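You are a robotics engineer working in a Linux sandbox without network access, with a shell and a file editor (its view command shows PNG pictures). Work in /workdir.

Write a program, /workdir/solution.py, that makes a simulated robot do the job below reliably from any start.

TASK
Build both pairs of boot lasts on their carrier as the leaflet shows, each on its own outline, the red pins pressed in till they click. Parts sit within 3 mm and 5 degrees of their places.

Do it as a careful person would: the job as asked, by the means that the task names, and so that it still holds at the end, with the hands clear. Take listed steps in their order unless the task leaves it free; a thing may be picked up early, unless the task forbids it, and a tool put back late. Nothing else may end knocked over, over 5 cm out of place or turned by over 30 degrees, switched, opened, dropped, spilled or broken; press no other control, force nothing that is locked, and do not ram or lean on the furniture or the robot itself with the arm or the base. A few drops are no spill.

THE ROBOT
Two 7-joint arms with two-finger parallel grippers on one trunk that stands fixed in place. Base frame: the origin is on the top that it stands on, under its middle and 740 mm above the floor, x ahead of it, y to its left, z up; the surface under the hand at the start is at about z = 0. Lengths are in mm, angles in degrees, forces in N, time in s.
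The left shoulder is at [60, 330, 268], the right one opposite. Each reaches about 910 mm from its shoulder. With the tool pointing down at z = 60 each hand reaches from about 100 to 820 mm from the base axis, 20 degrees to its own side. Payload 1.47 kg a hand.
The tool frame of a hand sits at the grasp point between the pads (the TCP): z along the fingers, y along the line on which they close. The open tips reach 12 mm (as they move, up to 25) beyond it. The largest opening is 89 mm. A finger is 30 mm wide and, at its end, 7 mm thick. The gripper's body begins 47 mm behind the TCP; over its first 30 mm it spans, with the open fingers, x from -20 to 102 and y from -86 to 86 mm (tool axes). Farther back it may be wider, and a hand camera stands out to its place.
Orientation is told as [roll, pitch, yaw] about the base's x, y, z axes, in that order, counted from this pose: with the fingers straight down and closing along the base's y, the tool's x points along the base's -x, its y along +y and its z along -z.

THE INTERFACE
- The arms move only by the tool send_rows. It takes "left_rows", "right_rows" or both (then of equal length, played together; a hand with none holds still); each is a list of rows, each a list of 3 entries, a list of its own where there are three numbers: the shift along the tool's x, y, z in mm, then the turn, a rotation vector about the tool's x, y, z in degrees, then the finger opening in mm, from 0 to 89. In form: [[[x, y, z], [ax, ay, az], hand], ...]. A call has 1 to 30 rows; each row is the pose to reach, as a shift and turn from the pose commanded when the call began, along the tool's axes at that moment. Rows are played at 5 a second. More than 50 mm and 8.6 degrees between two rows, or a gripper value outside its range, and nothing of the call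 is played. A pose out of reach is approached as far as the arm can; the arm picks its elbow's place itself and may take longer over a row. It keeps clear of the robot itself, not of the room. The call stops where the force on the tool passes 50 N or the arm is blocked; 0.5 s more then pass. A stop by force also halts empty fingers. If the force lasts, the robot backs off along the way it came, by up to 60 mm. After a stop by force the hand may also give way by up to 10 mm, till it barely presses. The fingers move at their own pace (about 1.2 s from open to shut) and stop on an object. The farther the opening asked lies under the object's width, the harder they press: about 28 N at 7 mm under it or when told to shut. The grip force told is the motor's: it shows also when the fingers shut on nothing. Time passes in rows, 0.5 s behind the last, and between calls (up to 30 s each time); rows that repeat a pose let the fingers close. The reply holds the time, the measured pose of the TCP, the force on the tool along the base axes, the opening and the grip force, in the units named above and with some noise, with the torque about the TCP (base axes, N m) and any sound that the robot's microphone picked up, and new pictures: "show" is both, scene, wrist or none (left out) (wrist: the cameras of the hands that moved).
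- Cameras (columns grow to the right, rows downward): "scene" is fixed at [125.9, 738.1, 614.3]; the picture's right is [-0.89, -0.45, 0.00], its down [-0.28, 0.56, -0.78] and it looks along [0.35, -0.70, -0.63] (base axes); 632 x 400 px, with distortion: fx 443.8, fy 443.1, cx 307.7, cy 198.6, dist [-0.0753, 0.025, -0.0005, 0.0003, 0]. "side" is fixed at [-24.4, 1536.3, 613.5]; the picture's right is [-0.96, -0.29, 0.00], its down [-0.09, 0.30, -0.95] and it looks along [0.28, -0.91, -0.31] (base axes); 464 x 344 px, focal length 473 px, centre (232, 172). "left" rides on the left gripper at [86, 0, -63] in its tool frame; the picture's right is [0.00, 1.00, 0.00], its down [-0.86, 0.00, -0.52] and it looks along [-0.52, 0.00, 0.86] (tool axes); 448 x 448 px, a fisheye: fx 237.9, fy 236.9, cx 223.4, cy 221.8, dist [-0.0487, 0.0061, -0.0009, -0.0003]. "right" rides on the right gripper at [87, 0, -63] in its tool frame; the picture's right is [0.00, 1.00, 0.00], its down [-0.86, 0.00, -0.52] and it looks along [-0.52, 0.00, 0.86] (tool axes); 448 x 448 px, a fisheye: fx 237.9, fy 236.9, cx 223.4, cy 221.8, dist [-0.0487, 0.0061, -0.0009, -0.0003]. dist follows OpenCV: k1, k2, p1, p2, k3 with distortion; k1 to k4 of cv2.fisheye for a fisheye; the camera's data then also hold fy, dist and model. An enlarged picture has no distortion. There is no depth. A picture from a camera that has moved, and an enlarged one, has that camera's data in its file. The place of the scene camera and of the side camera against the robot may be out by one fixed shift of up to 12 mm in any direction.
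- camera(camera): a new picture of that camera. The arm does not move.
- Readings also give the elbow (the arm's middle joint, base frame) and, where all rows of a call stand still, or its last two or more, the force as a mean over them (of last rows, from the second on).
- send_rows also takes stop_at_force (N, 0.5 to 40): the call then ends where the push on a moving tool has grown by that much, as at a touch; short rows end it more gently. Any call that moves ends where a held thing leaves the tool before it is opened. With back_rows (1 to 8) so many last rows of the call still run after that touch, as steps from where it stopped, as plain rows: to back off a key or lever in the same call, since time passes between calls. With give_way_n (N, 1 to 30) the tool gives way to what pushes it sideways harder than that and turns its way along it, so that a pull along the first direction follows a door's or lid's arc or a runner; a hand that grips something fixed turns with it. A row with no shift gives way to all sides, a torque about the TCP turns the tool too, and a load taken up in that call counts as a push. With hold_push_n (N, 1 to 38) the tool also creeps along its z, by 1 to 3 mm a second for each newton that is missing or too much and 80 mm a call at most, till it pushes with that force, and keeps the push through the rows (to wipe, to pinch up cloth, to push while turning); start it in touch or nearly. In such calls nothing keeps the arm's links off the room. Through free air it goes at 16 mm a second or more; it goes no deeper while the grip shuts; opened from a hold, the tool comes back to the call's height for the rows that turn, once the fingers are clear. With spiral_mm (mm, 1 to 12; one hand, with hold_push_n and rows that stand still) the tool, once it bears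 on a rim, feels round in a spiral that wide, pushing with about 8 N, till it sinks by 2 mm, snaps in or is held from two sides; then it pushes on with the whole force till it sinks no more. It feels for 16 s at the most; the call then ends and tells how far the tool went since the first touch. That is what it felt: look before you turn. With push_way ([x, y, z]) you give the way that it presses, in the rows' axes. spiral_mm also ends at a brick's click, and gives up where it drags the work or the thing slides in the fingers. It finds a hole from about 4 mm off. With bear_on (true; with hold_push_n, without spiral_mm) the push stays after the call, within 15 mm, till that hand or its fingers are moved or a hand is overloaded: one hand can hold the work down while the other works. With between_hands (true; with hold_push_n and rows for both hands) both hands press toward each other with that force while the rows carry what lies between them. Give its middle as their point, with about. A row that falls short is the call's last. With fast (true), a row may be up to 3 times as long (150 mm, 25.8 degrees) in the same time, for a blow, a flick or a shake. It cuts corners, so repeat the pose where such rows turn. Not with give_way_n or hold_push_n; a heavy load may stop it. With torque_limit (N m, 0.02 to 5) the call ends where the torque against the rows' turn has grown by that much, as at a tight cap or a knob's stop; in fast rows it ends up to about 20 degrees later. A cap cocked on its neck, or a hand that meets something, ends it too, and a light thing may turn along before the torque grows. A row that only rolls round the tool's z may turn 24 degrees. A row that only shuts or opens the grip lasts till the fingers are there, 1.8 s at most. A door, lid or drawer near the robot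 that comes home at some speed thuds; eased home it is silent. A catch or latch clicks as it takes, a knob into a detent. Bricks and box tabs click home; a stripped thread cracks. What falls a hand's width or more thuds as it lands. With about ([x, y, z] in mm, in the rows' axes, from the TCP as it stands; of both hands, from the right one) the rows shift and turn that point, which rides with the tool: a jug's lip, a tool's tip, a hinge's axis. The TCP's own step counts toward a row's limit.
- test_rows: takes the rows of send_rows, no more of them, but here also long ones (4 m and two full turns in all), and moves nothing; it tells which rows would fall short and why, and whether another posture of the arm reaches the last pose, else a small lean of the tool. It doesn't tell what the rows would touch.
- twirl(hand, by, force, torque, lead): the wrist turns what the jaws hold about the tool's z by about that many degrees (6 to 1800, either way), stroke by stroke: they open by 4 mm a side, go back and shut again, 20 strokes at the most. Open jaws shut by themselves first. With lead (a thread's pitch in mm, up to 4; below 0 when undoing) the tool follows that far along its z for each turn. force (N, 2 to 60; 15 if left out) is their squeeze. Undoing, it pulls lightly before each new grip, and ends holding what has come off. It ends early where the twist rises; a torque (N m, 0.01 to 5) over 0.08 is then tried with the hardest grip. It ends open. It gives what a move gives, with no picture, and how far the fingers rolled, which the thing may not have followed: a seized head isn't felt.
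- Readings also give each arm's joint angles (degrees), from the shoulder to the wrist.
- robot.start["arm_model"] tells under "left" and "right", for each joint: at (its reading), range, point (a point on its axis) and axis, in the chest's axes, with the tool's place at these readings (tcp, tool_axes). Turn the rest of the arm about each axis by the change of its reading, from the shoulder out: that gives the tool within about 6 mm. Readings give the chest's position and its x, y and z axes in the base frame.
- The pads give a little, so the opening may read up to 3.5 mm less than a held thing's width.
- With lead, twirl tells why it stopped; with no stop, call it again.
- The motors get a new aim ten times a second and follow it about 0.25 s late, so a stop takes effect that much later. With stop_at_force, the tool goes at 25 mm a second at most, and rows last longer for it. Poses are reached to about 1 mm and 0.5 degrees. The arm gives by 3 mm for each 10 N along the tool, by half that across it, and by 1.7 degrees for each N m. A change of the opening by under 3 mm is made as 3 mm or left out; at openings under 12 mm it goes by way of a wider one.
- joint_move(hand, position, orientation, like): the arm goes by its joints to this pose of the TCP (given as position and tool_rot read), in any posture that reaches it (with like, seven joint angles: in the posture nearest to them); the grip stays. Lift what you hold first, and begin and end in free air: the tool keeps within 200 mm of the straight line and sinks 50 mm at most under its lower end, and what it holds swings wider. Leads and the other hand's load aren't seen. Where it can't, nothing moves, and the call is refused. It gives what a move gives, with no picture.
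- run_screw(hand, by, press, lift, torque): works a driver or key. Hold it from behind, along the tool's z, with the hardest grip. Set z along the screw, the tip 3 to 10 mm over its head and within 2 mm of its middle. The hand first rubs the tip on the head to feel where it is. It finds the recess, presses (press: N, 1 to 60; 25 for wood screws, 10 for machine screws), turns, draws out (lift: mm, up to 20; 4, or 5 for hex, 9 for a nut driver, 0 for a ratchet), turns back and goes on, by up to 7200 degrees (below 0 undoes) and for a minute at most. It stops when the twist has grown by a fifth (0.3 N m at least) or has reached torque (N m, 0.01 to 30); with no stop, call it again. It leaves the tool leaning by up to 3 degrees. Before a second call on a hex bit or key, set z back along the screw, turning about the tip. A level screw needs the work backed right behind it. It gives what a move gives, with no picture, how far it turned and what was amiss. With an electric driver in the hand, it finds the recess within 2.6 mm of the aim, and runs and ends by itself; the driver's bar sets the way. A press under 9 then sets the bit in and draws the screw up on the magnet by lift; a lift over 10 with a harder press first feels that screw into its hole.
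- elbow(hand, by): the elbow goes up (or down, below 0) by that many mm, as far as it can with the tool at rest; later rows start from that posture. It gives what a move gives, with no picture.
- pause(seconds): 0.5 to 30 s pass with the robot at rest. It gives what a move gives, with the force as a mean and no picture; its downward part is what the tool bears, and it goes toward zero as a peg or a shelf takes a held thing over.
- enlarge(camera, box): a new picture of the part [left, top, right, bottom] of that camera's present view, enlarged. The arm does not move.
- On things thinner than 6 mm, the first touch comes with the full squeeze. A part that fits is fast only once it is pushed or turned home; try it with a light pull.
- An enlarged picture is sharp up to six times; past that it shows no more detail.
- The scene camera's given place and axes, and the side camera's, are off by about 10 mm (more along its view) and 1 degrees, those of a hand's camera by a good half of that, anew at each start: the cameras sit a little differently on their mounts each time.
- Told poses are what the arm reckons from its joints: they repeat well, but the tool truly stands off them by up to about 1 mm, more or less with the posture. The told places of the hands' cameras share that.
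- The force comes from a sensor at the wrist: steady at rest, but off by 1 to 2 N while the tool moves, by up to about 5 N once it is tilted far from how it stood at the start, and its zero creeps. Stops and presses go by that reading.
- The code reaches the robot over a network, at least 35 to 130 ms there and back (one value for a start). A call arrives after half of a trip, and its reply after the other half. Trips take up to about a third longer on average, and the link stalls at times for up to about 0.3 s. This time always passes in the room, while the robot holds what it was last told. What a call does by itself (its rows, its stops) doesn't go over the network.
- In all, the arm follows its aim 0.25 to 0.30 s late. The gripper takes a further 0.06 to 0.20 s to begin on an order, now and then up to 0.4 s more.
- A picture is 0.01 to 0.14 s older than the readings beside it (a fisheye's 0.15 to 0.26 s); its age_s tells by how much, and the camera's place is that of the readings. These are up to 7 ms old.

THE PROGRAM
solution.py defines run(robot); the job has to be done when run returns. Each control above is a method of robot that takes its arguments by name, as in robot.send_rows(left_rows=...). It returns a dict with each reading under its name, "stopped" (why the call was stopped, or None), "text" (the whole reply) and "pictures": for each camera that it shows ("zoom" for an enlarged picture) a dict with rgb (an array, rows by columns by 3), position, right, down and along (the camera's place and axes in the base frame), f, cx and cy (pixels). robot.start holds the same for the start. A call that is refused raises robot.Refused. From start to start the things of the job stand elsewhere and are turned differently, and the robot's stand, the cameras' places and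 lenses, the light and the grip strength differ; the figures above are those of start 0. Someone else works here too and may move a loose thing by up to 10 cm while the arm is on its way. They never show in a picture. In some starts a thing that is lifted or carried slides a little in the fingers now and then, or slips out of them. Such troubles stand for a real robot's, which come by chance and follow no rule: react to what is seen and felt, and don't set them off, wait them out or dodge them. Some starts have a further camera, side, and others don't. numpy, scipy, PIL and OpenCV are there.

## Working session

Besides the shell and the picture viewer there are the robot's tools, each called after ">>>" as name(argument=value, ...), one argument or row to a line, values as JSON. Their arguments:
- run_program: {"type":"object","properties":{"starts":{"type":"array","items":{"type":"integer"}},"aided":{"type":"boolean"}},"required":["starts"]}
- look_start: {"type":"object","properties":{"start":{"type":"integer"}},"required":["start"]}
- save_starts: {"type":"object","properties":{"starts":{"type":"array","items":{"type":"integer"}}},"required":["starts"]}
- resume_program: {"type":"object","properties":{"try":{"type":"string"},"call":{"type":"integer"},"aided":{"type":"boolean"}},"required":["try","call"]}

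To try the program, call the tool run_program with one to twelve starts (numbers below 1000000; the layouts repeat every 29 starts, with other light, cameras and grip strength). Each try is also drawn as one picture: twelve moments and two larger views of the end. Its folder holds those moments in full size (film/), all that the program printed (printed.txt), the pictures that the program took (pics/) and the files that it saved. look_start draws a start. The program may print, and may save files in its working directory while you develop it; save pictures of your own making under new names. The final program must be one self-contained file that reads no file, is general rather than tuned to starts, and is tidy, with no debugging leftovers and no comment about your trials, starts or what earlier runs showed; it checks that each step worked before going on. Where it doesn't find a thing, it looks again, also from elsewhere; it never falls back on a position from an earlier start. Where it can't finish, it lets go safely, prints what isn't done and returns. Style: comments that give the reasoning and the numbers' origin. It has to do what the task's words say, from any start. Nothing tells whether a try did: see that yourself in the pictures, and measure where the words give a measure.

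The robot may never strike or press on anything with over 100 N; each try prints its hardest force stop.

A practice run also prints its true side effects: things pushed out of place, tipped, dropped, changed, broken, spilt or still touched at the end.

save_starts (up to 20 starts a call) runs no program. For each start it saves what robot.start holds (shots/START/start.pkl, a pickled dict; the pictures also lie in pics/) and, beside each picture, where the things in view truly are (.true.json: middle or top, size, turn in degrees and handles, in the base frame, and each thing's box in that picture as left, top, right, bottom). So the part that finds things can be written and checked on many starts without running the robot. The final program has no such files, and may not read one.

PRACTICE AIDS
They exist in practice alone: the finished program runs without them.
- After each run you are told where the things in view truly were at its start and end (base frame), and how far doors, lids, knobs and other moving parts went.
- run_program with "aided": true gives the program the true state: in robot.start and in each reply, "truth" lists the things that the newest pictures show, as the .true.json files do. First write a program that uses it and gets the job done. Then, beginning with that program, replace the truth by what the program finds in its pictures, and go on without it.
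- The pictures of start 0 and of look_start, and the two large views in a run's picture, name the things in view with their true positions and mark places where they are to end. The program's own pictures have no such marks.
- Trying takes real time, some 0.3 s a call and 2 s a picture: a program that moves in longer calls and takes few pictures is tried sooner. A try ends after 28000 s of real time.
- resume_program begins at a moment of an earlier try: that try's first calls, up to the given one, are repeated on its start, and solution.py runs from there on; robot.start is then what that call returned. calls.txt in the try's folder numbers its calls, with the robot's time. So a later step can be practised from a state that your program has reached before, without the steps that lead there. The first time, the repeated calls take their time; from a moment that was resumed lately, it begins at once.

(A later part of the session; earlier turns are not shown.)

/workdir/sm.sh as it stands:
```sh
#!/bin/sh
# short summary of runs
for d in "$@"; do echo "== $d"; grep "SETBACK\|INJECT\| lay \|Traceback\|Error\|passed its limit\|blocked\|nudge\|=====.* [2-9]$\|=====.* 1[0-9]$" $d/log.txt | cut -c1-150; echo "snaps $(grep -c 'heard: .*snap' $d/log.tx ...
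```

>>> run_program(
  starts=[4,9],
)

```text
start 4: the program ran to its end; ended at 1195 s after 663 calls; force stops 0; side effects: none; picture: runs/035_start4/film.png
truly, at the start (base frame, mm): last carrier middle [351.0, -52.0, 14.0], turned 18.0 degrees; yellow heel piece middle [482.0, 277.0, 42.0], turned 6.0 degrees; yellow left forepart middle [264.0, -283.0, 25.0], turned 8.0 degrees; yellow instep block middle [387.0, 168.0, 27.0], turned 6.0 degrees; yellow heel piece middle [489.0, -261.0, 42.0], turned 3.0 degrees; yellow right forepart middle [255.0, 270.0, 25.0], turned 1.0 degrees; yellow instep block middle [398.0, -377.0, 27.0], turned 3.0 degrees; blue heel piece middle [484.0, 172.0, 42.0], turned 4.0 degrees; blue left forepart middle [281.0, -389.0, 26.0], turned 6.0 degrees; blue instep block middle [382.0, 274.0, 27.0], turned 4.0 degrees; blue heel piece middle [496.0, -366.0, 42.0], turned 2.0 degrees; blue right forepart middle [268.0, 164.0, 26.0], turned 0.0 degrees; blue instep block middle [389.0, -271.0, 27.0], turned 2.0 degrees; red lock pin middle [343.0, 220.0, 28.0], turned 93.0 degrees; red lock pin middle [433.0, 224.0, 28.0], turned 93.0 degrees; red lock pin middle [353.0, -328.0, 28.0], turned 95.0 degrees
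truly, at the end (base frame, mm): last carrier middle [351.0, -52.0, 14.0], turned 18.0 degrees; yellow heel piece middle [251.0, -131.0, 49.0], turned 109.0 degrees; yellow left forepart middle [230.0, -65.0, 32.0], turned 109.0 degrees; yellow instep block middle [237.0, -90.0, 64.0], turned 109.0 degrees; yellow heel piece middle [327.0, -106.0, 49.0], turned 108.0 degrees; yellow right forepart middle [304.0, -39.0, 32.0], turned 108.0 degrees; yellow instep block middle [441.0, -354.0, 13.0], turned 4.0 degrees; blue heel piece middle [404.0, -83.0, 49.0], turned 108.0 degrees; blue left forepart middle [381.0, -7.0, 34.0], turned 108.0 degrees; blue instep block middle [464.0, -14.0, 64.0], turned 110.0 degrees; blue heel piece middle [480.0, -58.0, 49.0], turned 110.0 degrees; blue right forepart middle [451.0, 17.0, 34.0], turned 110.0 degrees; blue instep block middle [389.0, -39.0, 64.0], turned 108.0 degrees; red lock pin middle [343.0, 220.0, 28.0], turned 93.0 degrees; red lock pin middle [433.0, 224.0, 28.0], turned 93.0 degrees; red lock pin middle [352.0, -332.0, 28.0], turned 94.0 degrees
Not done: instep block of the yellow right last, pin of the yellow left last, pin of the yellow right last, pin of the blue left last, pin of the blue right last. The last trouble: injected.
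real 1248 calls 663 sim 1194.8

start 9: the program ran to its end; ended at 1356 s after 761 calls; force stops 0; side effects: none; picture: runs/035_start9/film.png
truly, at the start (base frame, mm): last carrier middle [416.0, 34.0, 14.0], turned -80.0 degrees; yellow heel piece middle [453.0, 371.0, 42.0], turned 13.0 degrees; yellow left forepart middle [326.0, -248.0, 25.0], turned 14.0 degrees; yellow instep block middle [373.0, 251.0, 27.0], turned 13.0 degrees; yellow heel piece middle [548.0, -200.0, 42.0], turned 9.0 degrees; yellow right forepart middle [229.0, 334.0, 25.0], turned 8.0 degrees; yellow instep block middle [471.0, -326.0, 27.0], turned 9.0 degrees; blue heel piece middle [469.0, 268.0, 42.0], turned 11.0 degrees; blue left forepart middle [355.0, -351.0, 26.0], turned 12.0 degrees; blue instep block middle [354.0, 355.0, 27.0], turned 11.0 degrees; blue heel piece middle [566.0, -304.0, 42.0], turned 8.0 degrees; blue right forepart middle [256.0, 231.0, 26.0], turned 7.0 degrees; blue instep block middle [450.0, -222.0, 27.0], turned 8.0 degrees; red lock pin middle [323.0, 296.0, 28.0], turned 100.0 degrees; red lock pin middle [411.0, 312.0, 28.0], turned 100.0 degrees; red lock pin middle [420.0, -282.0, 28.0], turned 101.0 degrees
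truly, at the end (base frame, mm): last carrier middle [416.0, 34.0, 14.0], turned -80.0 degrees; yellow heel piece middle [366.0, 66.0, 49.0], turned 11.0 degrees; yellow left forepart middle [421.0, 155.0, 32.0], turned 11.0 degrees; yellow instep block middle [410.0, 74.0, 64.0], turned 11.0 degrees; yellow heel piece middle [352.0, 144.0, 49.0], turned 10.0 degrees; yellow right forepart middle [435.0, 79.0, 32.0], turned 10.0 degrees; yellow instep block middle [396.0, 152.0, 64.0], turned 11.0 degrees; blue heel piece middle [393.0, -93.0, 49.0], turned 10.0 degrees; blue left forepart middle [456.0, -1.0, 34.0], turned 11.0 degrees; blue instep block middle [424.0, -5.0, 64.0], turned 11.0 degrees; blue heel piece middle [378.0, -14.0, 49.0], turned 11.0 degrees; blue right forepart middle [471.0, -76.0, 34.0], turned 10.0 degrees; blue instep block middle [439.0, -84.0, 64.0], turned 10.0 degrees; red lock pin middle [448.0, -83.0, 52.0], turned 138.0 degrees; red lock pin middle [432.0, -3.0, 52.0], turned 35.0 degrees; red lock pin middle [419.0, 75.0, 52.0], turned 16.0 degrees
real 1495 calls 761 sim 1356.2
```

```bash
cd /workdir; ./sm.sh runs/035* | grep -v "injected" | uniq -f2 | head -130
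```

```text
== runs/035_start4
 66  104.3 INJECT 6
 66  104.3 ===== ('heel piece', 0) yellow heel piece 2
 89  141.5 SETBACK build the part is not where it was
 89  141.5 ===== ('heel piece', 0) yellow heel piece 3
125  211.5 INJECT 7
125  211.5 ===== ('heel piece', 1) yellow heel piece 2
161  255.8 lay 24.05 [ 452.8 -191.9   31.6]r[-176.     1.3    4.5] part [ 429.9 -155.7   21.8]r[ -94.6   -5.2 -174.4]
165  271.4 ===== ('heel piece', 1) yellow heel piece 3
184  294.8 lay 24.12 [ 466.2 -191.2   33.3]r[-174.3    1.4    5.3] part [ 494.3 -159.9   21.8]r[-94.6  -5.2  95.6]
188  309.6 ===== ('heel piece', 1) yellow heel piece 4
220  350.8 lay 7.90 [ 472.3 -199.2   51.3]r[-177.4   39.7  -32.8] part [ 477.4 -168.9    1.2]r[-6.9  0.  60. ]
224  366.1 ===== ('heel piece', 1) yellow heel piece 5
257  414.7 SETBACK build the part is not where it was
257  414.7 ===== ('heel piece', 2) blue heel piece 2
272  434.0 INJECT 3
272  434.0 ===== ('heel piece', 2) blue heel piece 3
288  464.4 SETBACK build the part slipped out of the fingers
288  464.4 ===== ('heel piece', 2) blue heel piece 4
339  550.0 INJECT 4
339  550.0 ===== ('heel piece', 3) blue heel piece 2
373  612.4 INJECT 6
373  612.4 ===== ('forepart', 0) yellow left forepart 2
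410  682.1 INJECT 4
410  682.1 ===== ('forepart', 1) yellow right forepart 2
451  764.2 INJECT 7
451  764.2 ===== ('forepart', 2) blue left forepart 2
488  844.2 INJECT 5
488  844.2 ===== ('forepart', 3) blue right forepart 2
524  920.9 INJECT 3
524  920.9 ===== ('instep block', 0) yellow instep block 2
564 1000.5 INJECT 6
564 1000.5 ===== ('instep block', 1) yellow instep block 2
571 1009.7 SETBACK build the fingers cannot get at the part
571 1009.7 ===== ('instep block', 1) yellow instep block 3
571 1009.7 SETBACK build the fingers cannot get at the part
571 1009.7 ===== ('instep block', 1) yellow instep block 4
571 1009.7 SETBACK build the fingers cannot get at the part
571 1009.7 ===== ('instep block', 1) yellow instep block 5
571 1009.7 SETBACK build the fingers cannot get at the part
571 1009.7 ===== ('instep block', 1) yellow instep block 6
571 1009.7 SETBACK build the fingers cannot get at the part
571 1009.7 ===== ('instep block', 1) yellow instep block 7
571 1009.7 SETBACK build the fingers cannot get at the part
571 1009.7 ===== ('instep block', 1) yellow instep block 8
571 1009.7 SETBACK build the fingers cannot get at the part
571 1009.7 ===== ('instep block', 1) yellow instep block 9
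571 1009.7 SETBACK build the fingers cannot get at the part
571 1009.7 ===== ('instep block', 1) yellow instep block 10
571 1009.7 SETBACK build the fingers cannot get at the part
571 1009.7 ===== ('instep block', 1) yellow instep block 11
571 1009.7 SETBACK build the fingers cannot get at the part
571 1009.7 ===== ('instep block', 1) yellow instep block 12
571 1009.7 SETBACK build the fingers cannot get at the part
578 1026.3 INJECT 4
578 1026.3 ===== ('instep block', 2) blue instep block 2
615 1092.3 INJECT 6
615 1092.3 ===== ('instep block', 3) blue instep block 2
629 1114.2 lay 25.18 [640.1 260.6  37.2]r[179.7 -29.8 -59. ] part [665.8 215.3   8. ]r[  90.  -90. -150.]
633 1128.3 ===== ('instep block', 3) blue instep block 3
snaps 0 in 12 sunk 11
== runs/035_start9
 68  107.7 INJECT 4
 68  107.7 ===== ('heel piece', 0) yellow heel piece 2
103  171.4 INJECT 5
103  171.4 ===== ('heel piece', 1) yellow heel piece 2
133  219.1 INJECT 3
133  219.1 ===== ('heel piece', 2) blue heel piece 2
144  234.2 SETBACK build the part is not where it was
144  234.2 ===== ('heel piece', 2) blue heel piece 3
176  288.6 INJECT 3
176  288.6 ===== ('heel piece', 3) blue heel piece 2
212  355.3 INJECT 3
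212  355.3 ===== ('forepart', 0) yellow left forepart 2
253  434.9 INJECT 7
253  434.9 ===== ('forepart', 1) yellow right forepart 2
290  501.4 INJECT 6
290  501.4 ===== ('forepart', 2) blue left forepart 2
329  579.1 INJECT 7
329  579.1 ===== ('forepart', 3) blue right forepart 2
373  673.5 INJECT 6
373  673.5 ===== ('instep block', 0) yellow instep block 2
410  744.1 INJECT 5
410  744.1 ===== ('instep block', 1) yellow instep block 2
442  805.3 INJECT 4
442  805.3 ===== ('instep block', 2) blue instep block 2
476  867.8 INJECT 4
476  867.8 ===== ('instep block', 3) blue instep block 2
492  893.0 SETBACK build the robot refused: it found no way there; nothing moved
492  893.0 lay 6.45 [212.9  14.1  30.2]r[179.6   0.7  30.1] part [235.   28.7 -30. ]r[   0.    0. -150.]
499  914.8 ===== ('instep block', 3) blue instep block 3
549 1000.7 INJECT 5
549 1000.7 ===== ('pin', 0) red pin 2
601 1089.1 INJECT 7
601 1089.1 ===== ('pin', 1) red pin 2
684 1228.7 INJECT 5
684 1228.7 ===== ('pin', 2) red pin 2
726 1296.1 INJECT 3
726 1296.1 ===== ('pin', 3) red pin 2
snaps 4 in 16 sunk 16
```

```bash
cd /workdir && cat mk.sh && wc -l src/*.py dev/debug.py && cat src/a_shapes.py
```

```text
#!/bin/sh
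# ./mk.sh ['python lines'] [state file]
cd /workdir; cat src/*.py dev/debug.py > solution.py; echo "$1" >> solution.py
[ -n "$2" ] && python3 -c "import zlib,base64;print('_STATE=',base64.b64encode(zlib.compress(open('$2','rb').read())))" >> solution.py
python3 -c "import ast;ast.parse(open('solution.py').read())"
  432 src/a_shapes.py
  303 src/b_vision.py
  202 src/c_arm.py
  184 src/d_plan.py
  683 src/e_job.py
   92 dev/debug.py
 1896 total
"""Builds two pairs of boot lasts on their carrier, in the leaflet's order.

Heel pieces go onto the pegs, foreparts and instep blocks slide down the heels'
dovetail slots, and the pins are pressed in till they click. The joints have only
0.4 mm of play and 1 to 2 mm of lead-in, so everything is measured by fitting 3D
edge models to enlarged pictures of the hand cameras. The held part and its seat
are seen by the same camera just before they meet, so that the errors of arm and
camera cancel. Lengths are in mm, angles in degrees, forces in N.
"""
from collections import Counter, namedtuple
from itertools import product

import cv2
import numpy as np
from numpy.linalg import inv, norm
from scipy.ndimage import binary_opening, distance_transform_edt
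from scipy.optimize import least_squares
from scipy.spatial import ConvexHull
from scipy.spatial.transform import Rotation


# ---------------------------------------------------------------- poses (4 x 4)

def pose(shift=(0, 0, 0), turn=(0, 0, 0)):
    frame = np.eye(4)
    frame[:3, :3] = cv2.Rodrigues(np.radians(np.array(turn, float)))[0]
    frame[:3, 3] = shift
    return frame


def moved(frame, points):
    return np.asarray(points, float) @ frame[:3, :3].T + frame[:3, 3]


def turn_of(frame):
    return Rotation.from_matrix(frame[:3, :3]).as_rotvec(degrees=True)


def heading(frame):
    """Bearing of the frame's x axis, read from its y axis so that a pitch does not upset it."""
    return np.degrees(np.arctan2(-frame[0, 1], frame[1, 1]))


def tilt(frame):
    return np.degrees(np.arccos(np.clip(frame[2, 2], -1, 1)))


def lean(tool):
    """How far the tool is from pointing straight down."""
    return 180 - tilt(tool)


def close(a, b, shift, turn):
    off = inv(a) @ b
    return norm(off[:3, 3]) < shift and norm(turn_of(off)) < turn


def wrapped(angle):
    return (angle + 180) % 360 - 180


def unit(vectors):
    return vectors / (norm(vectors, axis=-1, keepdims=True) + 1e-12)


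def at_height(frame, z):
    return pose((0, 0, z - frame[2, 3])) @ frame


def raised(frame, by):
    return pose((0, 0, by)) @ frame


def turned_about(point, turn):
    return pose(point, turn) @ pose(-np.asarray(point, float))


# ---------------------------------------------------------------- shapes
# All sizes were measured in calibrated close-ups. A last's frame has its origin on the
# sole at the heel piece's flat front, x toward the toe and z up. Its three pieces share
# that frame, so a piece is home when its pose equals that of its seat.

# Cross-sections of a right foot: x, half width, sole, top, sideways offset.
SECTIONS = {
    "yellow": np.array([
        [-54, -51.8, -48.1, -42.1, -32.4, -16.2, 0.2, 4.4, 10.4, 16.7, 24.4, 32.4, 42.9, 50.6,
         58.4, 68.6, 77.9, 85.1, 90.8, 94.4],
        [3.89, 8.25, 12.37, 15.23, 17.45, 18.99, 20.18, 20.68, 21.54, 22.41, 23.45, 24.54, 25.52,
         25.77, 25.86, 24.57, 21.18, 17.36, 10.71, 2.05],
        [0] * 13 + [0.3, 0.4, 1, 1.9, 2.9, 4.1, 4.9],
        [50.4, 63.4, 70.9, 72.7, 73.8, 73.7, 73.5, 72.5, 67.9, 62.7, 55.5, 47.8, 39.2, 35.1, 31.8,
         28.6, 25.8, 23.1, 19.4, 11.7],
        [0] * 13 + [0.7, 1.9, 4, 6.4, 8.3, 10.2, 11.2]]),
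    "blue": np.array([
        [-60, -57.6, -53.4, -46.8, -36, -18, 0.2, 4.4, 10.4, 16.7, 24.4, 32.4, 42.9, 52.7, 62.6,
         75.6, 87.4, 96.6, 103.8, 108.4],
        [4.26, 9.37, 13.99, 16.87, 18.59, 20.16, 21.73, 22.23, 23.12, 24.1, 25.18, 26.39, 27.43,
         27.6, 27.73, 27.62, 24.7, 20.4, 13.54, 3.01],
        [0] * 13 + [0.2, 0.4, 0.8, 1.8, 3, 4.2, 5],
        [51.3, 64.6, 71, 72.7, 73.5, 73.7, 73.2, 72.6, 68.2, 62.9, 55.4, 47.4, 39.4, 36.1, 33.6,
         30.7, 27.4, 24.2, 20.3, 11.8],
        [0] * 13 + [0.6, 1.7, 3.8, 6.2, 8.1, 9.9, 11.2]])}
# Printed outline of a right foot: x, left edge, right edge.
OUTLINES = {
    "yellow": np.array([
        [-54.2, -51.4, -47, -41.1, -33.8, -21, 2.9, 25, 40.1, 52.7, 64.3, 77.7, 85.2, 89.8, 93.9],
        [5.5, 11, 15.1, 17.6, 19.3, 20.6, 22.4, 25.5, 27.4, 28.8, 30.8, 29.8, 27.5, 24, 16.6],
        [-5.5, -11, -15.1, -17.6, -19.3, -20.6, -22.4, -25.5, -27.4, -27.1, -24.8, -17.3, -10.9,
         -4.8, 5.5]]),
    "blue": np.array([
        [-60.2, -57.2, -52.6, -45.9, -39.7, -24.7, 1.8, 33.7, 44.7, 61.5, 79.2, 92, 99.5, 104.4,
         107.8],
        [5.9, 12, 16.4, 19.2, 20.1, 21.5, 23.8, 28.6, 29.6, 31.5, 34.1, 32.3, 29.2, 24.4, 17.2],
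        [-5.9, -12, -16.4, -19.2, -20.1, -21.5, -23.8, -28.6, -29.5, -28.3, -25, -17.8, -11.3,
         -4.1, 4.8]])}
SLOT_BACK, SLOT_WIDE, SLOT_MOUTH = -8.46, 6.48, 4.24        # x, half widths
TENON_BACK, TENON_WIDE, TENON_NECK, TENON_TOP = -7.97, 6.03, 3.73, 69.8
JOINT_GAP = 0.4                                             # x of the faces that meet the heel
DECK_Z, DECK_END = 30.0, 42.95                              # flat on which the instep block rests
LEDGE_Z, LEDGE_START, INSTEP_END = 47.8, 16.57, 42.69       # flat on which the pin's head rests
HOLE_X, HOLE_RADIUS = 26.0, 3.4
PEG_X, PEG_TOP, RING_Z = -30.0, 16.0, 74.36                 # the heel's ring is over its socket
PIN_SHAFT, PIN_LENGTH = 32.0, 47.0
TRAY_Z, CARRIER_Z = 5.0, 12.0                               # their floors, over the table


def segment(a, b, pieces):
    return np.linspace(np.array(a, float), np.array(b, float), pieces + 1)


def circle(x, z, radius, pieces=20):
    """A polygon whose sides touch the circle at their middles."""
    angle = np.linspace(0, 2 * np.pi, pieces + 1)
    radius = radius / np.cos(np.pi / pieces)
    return np.c_[x + radius * np.cos(angle), radius * np.sin(angle), np.full_like(angle, z)]


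def evenly(curve, pieces):
    run = np.r_[0, np.cumsum(norm(np.diff(curve, axis=0), axis=1))]
    marks = np.linspace(0, run[-1], pieces + 1)
    return np.column_stack([np.interp(marks, run, column) for column in curve.T])


class Shape:
    """Sharp edges, a smooth skin (a grid of points) and a test for being inside."""

    def set_edges(self, curves):
        self.edge_points = np.vstack([(c[1:] + c[:-1]) / 2 for c in curves])
        self.edge_ways = unit(np.vstack([np.diff(c, axis=0) for c in curves]))

    def set_skin(self, grid):
        self.skin = grid.reshape(-1, 3)
        self.normals = unit(np.cross(np.gradient(grid, axis=1),
                                     np.gradient(grid, axis=0))).reshape(-1, 3)
        index = np.arange(len(self.skin)).reshape(grid.shape[:2])
        self.links = np.array([np.r_[index[:-1].ravel(), index[:, :-1].ravel()],
                               np.r_[index[1:].ravel(), index[:, 1:].ravel()]])
        sparse = grid[::2, ::2].reshape(-1, 3)
        self.set_cloud(np.vstack([sparse[self.uncut(sparse, 0)], self.edge_points]))

    def set_cloud(self, points):
        self.cloud = points
        self.corners = self.painted = points[ConvexHull(points).vertices]
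        self.centre = (points.min(0) + points.max(0)) / 2
        self.radius = norm(points - self.centre, axis=1).max()

    def uncut(self, points, inset):
        return np.ones(points.shape[:-1], bool)

    def seen(self, points, eye):
        steps = np.r_[np.arange(0.5, 10, 0.7), np.arange(10, 80, 3.0)]
        rays = points[:, None] + unit(eye - points)[:, None] * steps[:, None]
        return ~self.solid(rays, 0.15).any(1)

    def contour(self, eye):
        """Points and directions of the sharp edges and the silhouette in view of the eye."""
        facing = ((eye - self.skin) * self.normals).sum(1)
        a, b = self.links[:, facing[self.links[0]] * facing[self.links[1]] < 0]
        share = (facing[a] / (facing[a] - facing[b]))[:, None]
        rim = self.skin[a] + (self.skin[b] - self.skin[a]) * share
        normals = self.normals[a] + (self.normals[b] - self.normals[a]) * share
        smooth = self.uncut(rim, 0.3) & self.seen(rim + 0.3 * normals, eye)
        sharp = self.seen(self.edge_points, eye)
        return (np.vstack([self.edge_points[sharp], rim[smooth]]),
                np.vstack([self.edge_ways[sharp], unit(np.cross(normals, eye - rim))[smooth]]))


class Piece(Shape):
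    """A heel piece, forepart or instep block: a stretch of the last, cut by planes."""

    def __init__(self, kind, colour, foot=""):
        self.kind, self.colour = kind, colour
        self.name = " ".join(filter(None, (colour, foot, kind)))
        self.table = SECTIONS[colour] * np.c_[[1, 1, 1, 1, -1 if foot == "left" else 1]]
        if kind == "heel piece":
            self.span, rows, curves = (self.table[0, 0], 0), 40, self.heel_edges()
        elif kind == "forepart":
            self.span, rows, curves = (JOINT_GAP, self.table[0, -1]), 60, self.forepart_edges()
        else:
            self.span, rows, curves = (JOINT_GAP, INSTEP_END), 25, self.instep_edges()
        self.set_edges(curves)
        x = np.linspace(self.span[0] + 0.01, self.span[1] - 0.01, rows)[:, None]
        angle = np.linspace(-np.pi / 2, 1.5 * np.pi, 81)
        level = np.sin(angle) / np.cbrt(abs(np.sin(angle)) ** 3 + abs(np.cos(angle)) ** 3)
        half, sole, top, offset = self.section(x)
        y = offset + np.sign(np.cos(angle)) * half * self.profile(level, top)
        self.set_skin(np.dstack(np.broadcast_arrays(x, y, sole + (top - sole) * (1 + level) / 2)))

    def section(self, x):
        return [np.interp(x, self.table[0], row) for row in self.table[1:]]

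    @staticmethod
    def profile(level, top):
        """Relative width from sole (-1) to top (1): a superellipse that narrows upward."""
        level = np.clip(level, -1, 1)
        power = np.where(level > 0, 4.44, 6.53)
        taper = (top - 19.6) / 313 * np.maximum(level + 0.60, 0) ** 1.37
        return (1 - abs(level) ** power) ** (1 / power) * (1 - taper)

    def half_width(self, x, z):
        half, sole, top, _ = self.section(x)
        return half * self.profile(2 * (z - sole) / (top - sole) - 1, top)

    def flank(self, x, z):
        return np.stack(np.broadcast_arrays(x, self.half_width(x, z), z), -1)

    def roof(self, x, y):
        half, sole, top, _ = self.section(x)
        level = np.cos(np.linspace(0, 1.2, 200))
        return sole + (top - sole) * (1 + np.interp(y, half * self.profile(level, top), level)) / 2

    def upright_cut(self, x, low, high, pieces):
        z = low + (high - low) * (1 - np.cos(np.linspace(0, np.pi, 200))) / 2
        return evenly(self.flank(x, z), pieces)

    def level_cut(self, start, end, z, pieces):
        x = start + (end - start) * np.sin(np.linspace(0, np.pi / 2, 200))
        return evenly(self.flank(x, z), pieces)

    @staticmethod
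    def mirrored(curves):
        return curves + [curve * (1, -1, 1) for curve in curves]

    def tenon_edges(self, low, high):
        neck, back = (JOINT_GAP, TENON_NECK), (TENON_BACK, TENON_WIDE)
        return [segment((*neck, high), (*back, high), 5),
                segment((TENON_BACK, 0, high), (*back, high), 4),
                segment((*back, low + 4), (*back, high), 12),       # the lowest 4 mm taper
                segment((*neck, low + 4), (*neck, high), 12),
                segment((*neck, DECK_Z), self.flank(JOINT_GAP, DECK_Z), 8)]

    def heel_edges(self):
        mouth = (0, SLOT_MOUTH, self.roof(0, SLOT_MOUTH))
        back = (SLOT_BACK, SLOT_WIDE, self.roof(SLOT_BACK, SLOT_WIDE))
        return [circle(PEG_X, RING_Z, 5.95), circle(PEG_X, RING_Z, 3.9)] + self.mirrored([
            self.upright_cut(0, 0.01, mouth[2], 42),
            segment((0, SLOT_MOUTH, 0), self.flank(0, 0.01), 3),
            segment((SLOT_BACK, 0, 0), (SLOT_BACK, SLOT_MOUTH, 0), 3),
            segment((0, SLOT_MOUTH, 0), mouth, 25),
            segment(mouth, back, 5),
            segment(back, (SLOT_BACK, 0, self.roof(SLOT_BACK, 0)), 4)])

    def forepart_edges(self):
        return [circle(HOLE_X, DECK_Z, HOLE_RADIUS)] + self.mirrored([
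            self.upright_cut(JOINT_GAP, 0, DECK_Z, 20),
            self.level_cut(JOINT_GAP, DECK_END, DECK_Z, 20),
            self.upright_cut(DECK_END, DECK_Z, self.roof(DECK_END, 0), 14),
            *self.tenon_edges(0, DECK_Z)])

    def instep_edges(self):
        ledge_end = np.interp(-LEDGE_Z, -self.table[3, 7:], self.table[0, 7:])
        return [circle(HOLE_X, LEDGE_Z, HOLE_RADIUS),
                circle(HOLE_X, DECK_Z, HOLE_RADIUS)] + self.mirrored([
            self.upright_cut(JOINT_GAP, DECK_Z, self.roof(JOINT_GAP, 0), 25),
            self.level_cut(JOINT_GAP, INSTEP_END, DECK_Z, 20),
            self.upright_cut(INSTEP_END, DECK_Z, self.roof(INSTEP_END, 0), 14),
            self.upright_cut(LEDGE_START, LEDGE_Z, self.roof(LEDGE_START, 0), 14),
            self.level_cut(LEDGE_START, ledge_end, LEDGE_Z, 16),
            segment((INSTEP_END, 0, DECK_Z), self.flank(INSTEP_END, DECK_Z), 10),
            segment((LEDGE_START, 0, LEDGE_Z), self.flank(LEDGE_START, LEDGE_Z), 8),
            *self.tenon_edges(DECK_Z, TENON_TOP)])

    def uncut(self, points, inset):
        x, y, z = np.moveaxis(points, -1, 0)
        within = (x > self.span[0] + inset) & (x < self.span[1] - inset)
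        if self.kind == "heel piece":
            slot = SLOT_MOUTH + (SLOT_WIDE - SLOT_MOUTH) * x / SLOT_BACK
            return within & ((x < SLOT_BACK - inset) | (abs(y) > slot + inset))
        if self.kind == "forepart":
            return within & ((x > DECK_END + inset) | (z < DECK_Z - inset))
        return within & (z > DECK_Z + inset) & ((x < LEDGE_START - inset) | (z < LEDGE_Z - inset))

    def solid(self, points, inset):
        x, y, z = np.moveaxis(points, -1, 0)
        half, sole, top, offset = self.section(x)
        level = (2 * z - sole - top) / (top - sole - 4 * inset)
        inside = (self.uncut(points, inset) & (abs(level) < 1)
                  & (abs(y - offset) < half * self.profile(level, top) - 2 * inset))
        if self.kind != "heel piece":
            low, high = (1, DECK_Z) if self.kind == "forepart" else (DECK_Z + 1, TENON_TOP)
            tenon = np.interp(x, (TENON_BACK, JOINT_GAP), (TENON_WIDE, TENON_NECK))
            inside |= ((x > TENON_BACK + inset) & (x < 1) & (abs(y) < tenon - inset)
                       & (z > low) & (z < high - inset))
        return inside


class Pin(Shape):
    """A 6 mm steel shaft under a 14 mm red head; the origin is at the tip, z toward the head."""
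    kind, colour, name = "pin", "red", "red pin"

    def __init__(self):
        self.set_edges([circle(0, PIN_SHAFT, 7, 36), circle(0, 2, 3, 12), circle(0, 0, 1.8, 8)])
        bend = np.linspace(0.2, np.pi / 2, 5)                # the head's top is rounded by 1.2 mm
        self.z = np.r_[np.linspace(2, 31.9, 15), np.linspace(32, 45.8, 12),
                       45.8 + 1.2 * np.sin(bend), 47.01]
        self.r = np.r_[[3] * 15, [7] * 12, 5.8 + 1.2 * np.cos(bend), 5]
        angle = -np.linspace(0, 2 * np.pi, 37)[::-1]
        self.set_skin(np.dstack(np.broadcast_arrays(
            np.outer(self.r, np.cos(angle)), np.outer(self.r, np.sin(angle)), self.z[:, None])))
        self.painted = self.cloud[self.cloud[:, 2] >= PIN_SHAFT]
        self.centre[:2] = 0

    def solid(self, points, inset):
        x, y, z = np.moveaxis(points, -1, 0)
        return ((z > 1) & (z < PIN_LENGTH - inset)
                & (np.hypot(x, y) < np.interp(z, self.z, self.r) - inset))


class Holder(Shape):
    """The bush on a tray in which a pin stands."""
    kind, colour = "holder", None

    def __init__(self):
        self.set_cloud(np.vstack([circle(0, z, 8, 12) for z in range(0, 21, 4)]))

    def solid(self, points, inset):
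        return (norm(points[..., :2], axis=-1) < 8 - inset) & (abs(points[..., 2] - 10) < 10 - inset)


class Carrier(Shape):
    """The 330 x 210 plate; the origin is in the middle of its top, y toward the toes."""
    kind, colour, name = "carrier", None, "carrier"
    FEET = (("yellow", "left"), ("yellow", "right"), ("blue", "left"), ("blue", "right"))

    def __init__(self):
        self.seats = [pose((x, -16, 0), (0, 0, 90)) for x in (-120, -40, 40, 120)]
        self.outlines = []
        for seat, (colour, foot) in zip(self.seats, self.FEET):
            x, one, other = OUTLINES[colour]
            ring = np.c_[np.r_[x, x[::-1], x[0]], np.r_[one, other[::-1], one[0]], np.zeros(31)]
            self.outlines.append((colour, moved(seat, ring * (1, -1 if foot == "left" else 1, 1))))
        self.border = np.array([(-1, -1, 0), (1, -1, 0), (1, 1, 0), (-1, 1, 0), (-1, -1, 0)]
                               ) * (164.4, 104.4, 0)
        self.set_edges([segment(a, b, int(norm(b - a) / 8) + 1)
                        for ring in [self.border] + [ring for _, ring in self.outlines]
                        for a, b in zip(ring, ring[1:])])
        peg = np.mgrid[-10:11:5, -4:5:4, 0:17:4].reshape(3, -1).T + (PEG_X, 0, 0)
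        plate = np.mgrid[-165:166:5, -105:106:5, -6:1:6].reshape(3, -1).T
        self.set_cloud(np.vstack([plate] + [moved(seat, peg) for seat in self.seats]))
        self.centre = np.zeros(3)

    def solid(self, points, inset):
        x, y, z = np.moveaxis(points, -1, 0)
        pegs = (abs(x % 80 - 40) < 4) & (abs(y + 46) < 10) & (z < PEG_TOP)
        return (abs(x) < 164) & (abs(y) < 104) & (pegs | (z < -2))

    def contour(self, eye):
        seen = self.seen(self.edge_points, eye)
        return self.edge_points[seen], self.edge_ways[seen]


class Thing:
    """A shape at a pose in the base frame."""

    def __init__(self, shape, frame):
        self.shape, self.frame = shape, frame

    @property
    def centre(self):
        return moved(self.frame, self.shape.centre)

    @property
    def cloud(self):
        return moved(self.frame, self.shape.cloud)

    def hides(self, points, eye, margin):
        """Which of the points lie behind this thing, grown by the margin."""
        hidden = np.zeros(len(points), bool)
        ways = unit(eye - points)
        along = np.maximum(((self.centre - points) * ways).sum(1), 0)
        reach = min(self.shape.radius, 60)
        near = norm(points + ways * along[:, None] - self.centre, axis=1) < self.shape.radius + 5
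        if near.any():
            first = 0 if self.shape.kind == "carrier" else np.maximum(along[near, None] - reach, 0)
            steps = first + np.arange(0, 2 * reach, 3.0)[None]
            rays = points[near, None] + ways[near, None] * steps[..., None]
            hidden[near] = self.shape.solid(moved(inv(self.frame), rays), -margin).any(1)
        return hidden


def fingertip(opening):
    """How far the tips reach beyond the TCP: they swing on links 55 mm long."""
    return 25.5 - 55 + np.sqrt(55 ** 2 - (opening / 2 - 8.9) ** 2)


def hand_boxes(opening):
    """The hand as boxes (low corner, high corner) in the tool frame."""
    y, tip = opening / 2, fingertip(opening)
    finger = np.array([[(-15, y, tip - 38), (15, y + 7, tip)],                  # pad
                       [(-8, y + 7, tip - 45), (8, y + 14, tip - 8)],           # its backing
                       [(-14, y + 3, tip - 60), (14, y + 19, tip - 38)],        # knuckle
                       [(-7, y + 19, tip - 75), (7, y + 36, tip - 52)],         # outer link
                       [(-7, y + 36, tip - 95), (7, y + 54, tip - 64)]])
    rest = np.array([[(-22, -56, -77), (22, 56, -47)],                          # palm
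                     [(-40, -60, -250), (40, 60, -77)],                         # body
                     [(-58, -16, -125), (-30, 16, -76)],                        # box on its back
                     [(72, -16, -103), (116, 16, -62)]])                        # camera
    return np.concatenate([finger, np.sort(finger * (1, -1, 1), axis=1), rest])


def hand_corners(opening):
    boxes = hand_boxes(opening)
    return np.stack([boxes[:, pick, (0, 1, 2)] for pick in np.ndindex(2, 2, 2)], 1).reshape(-1, 3)


def hand_meets(tool, opening, points, margin):
    local = moved(inv(tool), points)
    local = local[(abs(local[:, 1]) < 100) & (abs(local[:, 0] - 30) < 92) & (local[:, 2] < 30)]
    return any(((local > low - margin) & (local < high + margin)).all(1).any()
               for low, high in hand_boxes(opening))
```

```bash
cd /workdir && cat src/b_vision.py
```

```text
# ---------------------------------------------------------------- pictures

# Hue, its spread (OpenCV's 0..180) and least saturation, with the colour cast taken out.
HUES = {"yellow": (25, 8, 85), "blue": (108, 10, 80), "red": (0, 7, 85), "green": (68, 20, 35)}


class View:
    """A hand camera's picture, with the poses of camera and tool when it was taken."""

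    def __init__(self, picture, tool, mount, opening, balance=1):
        self.rgb = np.ascontiguousarray(picture["rgb"] * balance, np.uint8)
        self.tool, self.frame, self.opening = tool, tool @ mount, opening
        self.eye = self.frame[:3, 3]
        self.focal = np.array([picture["f"], picture.get("fy", picture["f"])])
        self.middle = np.array([picture["cx"], picture["cy"]]) - 0.5    # to pixel indices
        self.fisheye = np.array(picture["dist"]) if picture.get("model") == "fisheye" else None
        self.size = np.array(self.rgb.shape[1::-1])
        self.hsv = cv2.cvtColor(cv2.GaussianBlur(self.rgb, (0, 0), 0.8), cv2.COLOR_RGB2HSV)
        self.blurs, self.masks = {}, {}

    def project(self, points):
        local = (np.asarray(points) - self.eye) @ self.frame[:3, :3]
        if self.fisheye is None:
            return self.middle + self.focal * local[..., :2] / np.maximum(local[..., 2:], 1)
        angle = np.arctan2(norm(local[..., :2], axis=-1), local[..., 2])
        bent = angle * np.polyval(np.r_[self.fisheye[::-1], 1], np.minimum(angle, 1.4) ** 2)
        return self.middle + self.focal * unit(local[..., :2]) * bent[..., None]

    def on_level(self, pixel, z):
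        """The point at height z that shows at this pixel (far off if the ray does not fall)."""
        flat = (np.asarray(pixel, float) - self.middle) / self.focal
        if self.fisheye is not None:
            flat = cv2.fisheye.undistortPoints(flat[None, None], np.eye(3), self.fisheye)[0, 0]
        ray = self.frame[:3, :3] @ np.r_[flat, 1]
        return self.eye + ray * (z - self.eye[2]) / min(ray[2], -1e-3)

    def scale(self, point):
        """Pixels per mm at that point."""
        return self.focal[0] / max((point - self.eye) @ self.frame[:3, 2], 1)

    def contains(self, pixels):
        return ((pixels > 2) & (pixels < self.size - 3)).all(-1)

    def mask(self, colour):
        if colour not in self.masks:
            middle, spread, least = HUES[colour]
            hue, saturation, value = np.moveaxis(self.hsv.astype(int), -1, 0)
            self.masks[colour] = ((abs((hue - middle + 90) % 180 - 90) <= spread)
                                  & (saturation > least) & (value > 30)
                                  & (saturation * value > 60 * least)).astype(np.uint8)
        return self.masks[colour]

    def blurred(self, sigma):
        sigma = round(sigma * 2) / 2 + 0.2
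        if sigma not in self.blurs:
            self.blurs[sigma] = cv2.GaussianBlur(self.rgb.astype(np.float32), (0, 0), sigma)
        return self.blurs[sigma]

    def shows(self, points, others, margin=0.5):
        """Which points are in the picture and hidden neither by the hand nor by other things."""
        clear = self.contains(self.project(points))
        to_tool = inv(self.tool)
        eye = moved(to_tool, self.eye)
        rays = moved(to_tool, points) - eye + 1e-9
        for low, high in hand_boxes(self.opening)[:-1]:
            a, b = (low - 0.7 - eye) / rays, (high + 0.7 - eye) / rays
            enter, leave = np.minimum(a, b).max(1), np.maximum(a, b).min(1)
            clear &= ~((enter < leave) & (enter < 1) & (leave > 0))
        for other in others:
            clear[clear] = ~other.hides(points[clear], self.eye, margin)
        return clear

    def patch(self, points, convex=True):
        """Mask of the area that these points span."""
        ring = np.clip(self.project(points), -5000, 5000).round().astype(np.int32)
        return cv2.fillPoly(np.zeros(self.rgb.shape[:2], np.uint8),
                            [cv2.convexHull(ring) if convex else ring], 1)

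    def nearest_edges(self, pixels, normals, reach, colour):
        """Offset along each normal to the likeliest edge within reach, and a weight for it."""
        step = max(0.5, reach / 8)
        offsets = np.arange(-reach - 2 * step, reach + 2.1 * step, step)
        line = pixels[:, None] + offsets[:, None] * normals[:, None]
        aside = 2 * step * normals[:, None, ::-1] * (-1, 1)
        image = self.blurred(step)
        profile = sum(sample(image, line + k * aside) for k in (-1, 0, 1)) / 3
        slope = norm(profile[:, 2:] - profile[:, :-2], axis=2)
        before, here, after = slope[:, :-2], slope[:, 1:-1], slope[:, 2:]
        offsets = offsets[2:-2]
        merit = np.sqrt(here) * ((here >= before) & (here > after) & (here > 2.5))
        if colour:      # a part's edge has the part's colour on at least one side
            mask = self.mask(colour)
            merit *= (sample(mask, line[:, 2:-2] + (2 + step) * normals[:, None])
                      | sample(mask, line[:, 2:-2] - (2 + step) * normals[:, None]))
        merit *= np.exp(-(offsets / reach) ** 2)
        best = np.arange(len(pixels)), merit.argmax(1)
        a, b, c = before[best], here[best], after[best]
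        found = merit[best] > 0
        offset = offsets[best[1]] + step / 2 * (a - c) / np.minimum(a - 2 * b + c, -1e-6)
        return np.where(found, offset, 0), found * np.clip((b - 2) / 6, 0, 1)


def sample(image, pixels):
    return cv2.remap(image, np.clip(pixels, -9, 9999).astype(np.float32), None, cv2.INTER_LINEAR)


def visible_edges(view, shape, frame, others):
    points, ways = shape.contour(moved(inv(frame), view.eye))
    # The print right beside a part is easily mistaken for that part's own edge.
    clear = view.shows(moved(frame, points), others, 2.5 if shape.kind == "carrier" else 0.5)
    # Within 25 mm of the palm there is too little light for a part to show its colour.
    clear &= moved(inv(view.tool) @ frame, points)[:, 2] > -22
    points, ways = points[clear], ways[clear]
    # One point in 4 pixels, or edges that are seen end-on would outweigh the others.
    _, spaced = np.unique(view.project(moved(frame, points)) // 4 @ (1, 1000), return_index=True)
    return points[spaced], ways[spaced]


def fit(view, shape, guess, spread, search, others=()):
    """Draws the shape's edges onto the picture's, from `search` mm off (Gauss-Newton).

    spread: how far the guess may be out, along and about the base axes.
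    Returns the pose and the share of the edges in view that were then found in place.
    """
    frame = guess
    scale = view.scale(moved(frame, shape.centre))
    if shape.kind == "carrier":
        scale = view.scale(view.on_level(view.size / 2, CARRIER_Z))
    colour = None if shape.kind == "pin" else shape.colour
    stiffness = 1 / np.array(spread, float) ** 2
    finest = max(2.5, 0.6 * scale)
    reaches = np.r_[np.geomspace(max(search * scale, finest), finest, 9), finest, finest]
    for count, reach in enumerate(reaches):
        if count % 4 == 0:
            points, ways = visible_edges(view, shape, frame, others)
            if len(points) < 25:
                return guess, 0.0
        world, centre = moved(frame, points), moved(frame, shape.centre)
        pixels = view.project(world)
        normals = unit(view.project(moved(frame, points + 0.01 * ways)) - pixels)[:, ::-1] * (1, -1)
        offset, strength = view.nearest_edges(pixels, normals, reach, colour)
        slide = np.column_stack([((view.project(world + 0.01 * axis) - pixels) * normals).sum(1)
                                 for axis in np.eye(3)]) / 0.01
        jacobian = np.c_[slide, np.radians(np.cross(world - centre, slide))]
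        # Neighbouring points err together, so all of them count as some 50 readings.
        weight = strength / (1 + (3 * offset / reach) ** 2) * 50 / len(points) / (reach / 5) ** 2
        astray = np.r_[centre - moved(guess, shape.centre), turn_of(frame @ inv(guess))]
        step = np.linalg.solve(jacobian.T @ (jacobian * weight[:, None]) + np.diag(stiffness),
                               jacobian.T @ (offset * weight) - stiffness * astray)
        frame = pose(step[:3]) @ turned_about(centre, step[3:]) @ frame
    return frame, float(np.mean((strength > 0.15) & (abs(offset) < 0.55 * finest)))


def find_carrier(view, shape):
    """Rough pose of the carrier, by matching its print to a plan of the table, or None."""
    cell, half = 4, 50
    x, y = np.meshgrid(np.arange(-100, 900, cell), np.arange(-800, 800, cell))
    pixels = view.project(np.dstack([x, y, np.full(x.shape, CARRIER_Z)]))
    plan = sample(np.dstack([view.mask("yellow"), view.mask("blue"),
                             view.hsv[..., 1] > 60]).astype(np.float32), pixels)
    best, best_score = None, 0.45
    for yaw in range(0, 360, 4):
        turn = pose(turn=(0, 0, yaw))
        layers = {name: np.zeros((2 * half + 1,) * 2, np.float32)
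                  for name in ("yellow", "blue", "plate")}
        for name, ring in shape.outlines + [("plate", shape.border)]:
            corners = (moved(turn, ring)[:, :2] / cell + half).round().astype(np.int32)
            cv2.fillPoly(layers[name], [corners], 1)
        printed = layers["yellow"] + layers["blue"]
        template = np.dstack([layers["yellow"], layers["blue"], (printed - layers["plate"]) / 2])
        _, score, _, (column, row) = cv2.minMaxLoc(cv2.matchTemplate(plan, template, cv2.TM_CCORR))
        if score / printed.sum() > best_score:
            best_score = score / printed.sum()
            best = pose((x[0, column + half], y[row + half, 0], CARRIER_Z)) @ turn
    return best


def calibrated(mount, sightings, shape):
    """The camera's true mount and the carrier's pose, from (tool pose, carrier in camera) pairs."""
    first = sightings[0][0] @ mount @ sightings[0][1]
    level = pose((*first[:2, 3], CARRIER_Z), (0, 0, heading(first)))
    marks = shape.edge_points[::12]

    def unpack(v):
        return mount @ pose(v[:3], v[3:6]), level @ pose(v[6:9], v[9:])

    def misfit(v):
        camera, carrier = unpack(v)
        rays = [unit(moved(inv(tool @ camera) @ carrier, marks)) - unit(moved(seen, marks))
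                for tool, seen in sightings]
        # Rays count in units of 3 mrad; the carrier lies flat on the table.
        return np.r_[np.ravel(rays) / 0.003, v / (8, 8, 8, 1, 1, 1, 50, 50, 0.5, 0.2, 0.2, 10)]

    result = least_squares(misfit, np.zeros(12))
    return *unpack(result.x), np.sqrt(np.mean(result.fun[:-12] ** 2))


# Which way is up, in a part's frame, in each pose in which it can rest on a flat top (the
# stable faces of its convex hull).
RESTS = {
    "heel piece": [(0, 0, 1), (0.09, 0.99, -0.08), (0.09, -0.99, -0.08), (-1, 0, 0), (1, 0, 0),
                   (0, 0, -1)],
    "forepart": [(0, 0, 1), (0, 0.95, -0.3), (0, -0.95, -0.3), (-0.2, 0, -0.98), (0.17, 0, -0.99)],
    "instep block": [(0, 0, 1), (-0.66, 0, -0.75), (0.07, 0.97, -0.2), (0.07, -0.97, -0.2),
                     (1, 0, 0), (0.85, 0.5, 0), (0.85, -0.5, 0)],
    "pin": [(0, 0, 1), (0.99, 0, 0.13), (0, 0, -1)]}
ALL_WAYS = [up for up in np.mgrid[-2:3, -2:3, -2:3].reshape(3, -1).T if abs(up).max() == 2]
GOOD_FIT = 0.65     # a right pose finds some 0.9 of its edges, a wrong one under 0.5
SHADED_FIT = 0.5    # between the fingers, fewer of them show


def righted(up):
    """The least turn that makes this direction point upward."""
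    axis = unit(np.cross(up, (0, 0, 1)) + (1e-6, 0, 0))
    return pose(turn=axis * np.degrees(np.arccos(unit(np.array(up, float))[2])))


def evidence(view, colour, things):
    """Map of the picture: 1 for colour that no known thing explains, 0 where one does, else -1."""
    explained = np.zeros(view.rgb.shape[:2], np.uint8)
    for thing in things:
        if thing.shape.kind == "carrier":
            peg = np.mgrid[-10:11:20, -4:5:8, 0:17:16].reshape(3, -1).T + (PEG_X, 0, 0)
            areas = [area for seat, (hue, ring) in zip(thing.shape.seats, thing.shape.outlines)
                     for area in (ring, moved(seat, peg)) if hue == colour]
        else:
            areas = [thing.shape.painted] * (thing.shape.colour == colour)
        for area in areas:
            grown = area + 3 * unit(area - area.mean(0))
            explained |= view.patch(moved(thing.frame, grown))
    explained = cv2.dilate(explained, np.ones((3, 3)))
    return np.where(view.mask(colour), 1.0 - explained, -1.0).astype(np.float32)


def patches(view, colour, things):
    """Places of the unexplained patches of that colour that could be parts, by their size."""
    least, most = (50, 700) if colour == "red" else (250, 16000)        # mm2
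    _, _, stats, middles = cv2.connectedComponentsWithStats(
        (evidence(view, colour, things) > 0).astype(np.uint8))
    spots = [view.on_level(middle, 35) for middle in middles[1:]]
    return [spot for spot, area in zip(spots, stats[1:, cv2.CC_STAT_AREA])
            if least < area * (norm(spot - view.eye) / view.focal[0]) ** 2 < most]


def coloured(view, thing, others):
    """The share of the thing that shows its colour, or None if it is mostly out of sight."""
    points = moved(thing.frame, thing.shape.painted)
    points += 0.25 * (points.mean(0) - points)
    clear = view.shows(points, others)
    if clear.mean() < 0.3:
        return None
    return float(sample(view.mask(thing.shape.colour), view.project(points[clear])[None]).mean())


def recognise(view, spot, shapes, things, askew):
    """The part, of these shapes, that best explains the coloured patch at the spot, or None.

    Outlines of its possible poses are matched to the patch, and the best are fitted to the
    edges. With askew it may lean on or lie on top of other things.
    """
    small = shapes[0].kind == "pin"
    shrink = max(view.scale(spot) * (0.7 if small else 1.5), 1)
    score_map = cv2.resize(evidence(view, shapes[0].colour, things), None, fx=1 / shrink,
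                           fy=1 / shrink, interpolation=cv2.INTER_AREA)
    pixel = view.project(spot)

    def matches(shape, up, floor):
        rest = righted(up) @ pose(-shape.painted.mean(0))
        height = floor - moved(rest, shape.corners)[:, 2].min()
        place = view.on_level(pixel, height)
        for yaw in range(0, 360, 360 if small and up[0] == 0 else 15):
            frame = pose(place, (0, 0, yaw)) @ rest
            ring = view.project(moved(frame, shape.painted)) / shrink
            corner = ring.min(0)
            stencil = cv2.fillConvexPoly(
                np.zeros(np.ceil(ring.max(0) - corner + 1).astype(int)[::-1], np.float32),
                cv2.convexHull((ring - corner).round().astype(np.int32)), 1)
            _, score, _, found = cv2.minMaxLoc(cv2.filter2D(
                score_map, -1, stencil, anchor=(0, 0), borderType=cv2.BORDER_CONSTANT))
            shift = view.on_level(pixel + (found - corner) * shrink, height) - place
            yield score, shape, pose(shift) @ frame

    def best(guesses, count):
        guesses = sorted(guesses, key=lambda guess: -guess[0])
        return [guess for guess in guesses[:count] if guess[0] > 0.75 * guesses[0][0]]

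    guesses = []
    for shape in shapes:
        ups = [up for up in ALL_WAYS if not small or up[1] == 0 <= up[0]]
        for up in ups if askew else RESTS[shape.kind]:
            for floor in (8, 45) if askew else (TRAY_Z,):
                guesses += best(matches(shape, up, floor), 24 if small else 4)
    found, found_share = None, GOOD_FIT
    spread = (15, 15, 15, 12, 12, 15) if askew else (8, 8, 5, 5, 5, 15)
    for _, shape, frame in best(guesses, 90 if askew else 26):
        frame, share = fit(view, shape, frame, spread, 3 if small else 6, things)
        if 0.35 < share < 0.85:     # perhaps half way there
            frame, share = fit(view, shape, frame, spread, 3 if small else 6, things)
        if share > found_share:
            found, found_share = Thing(shape, frame), share
    return found
```

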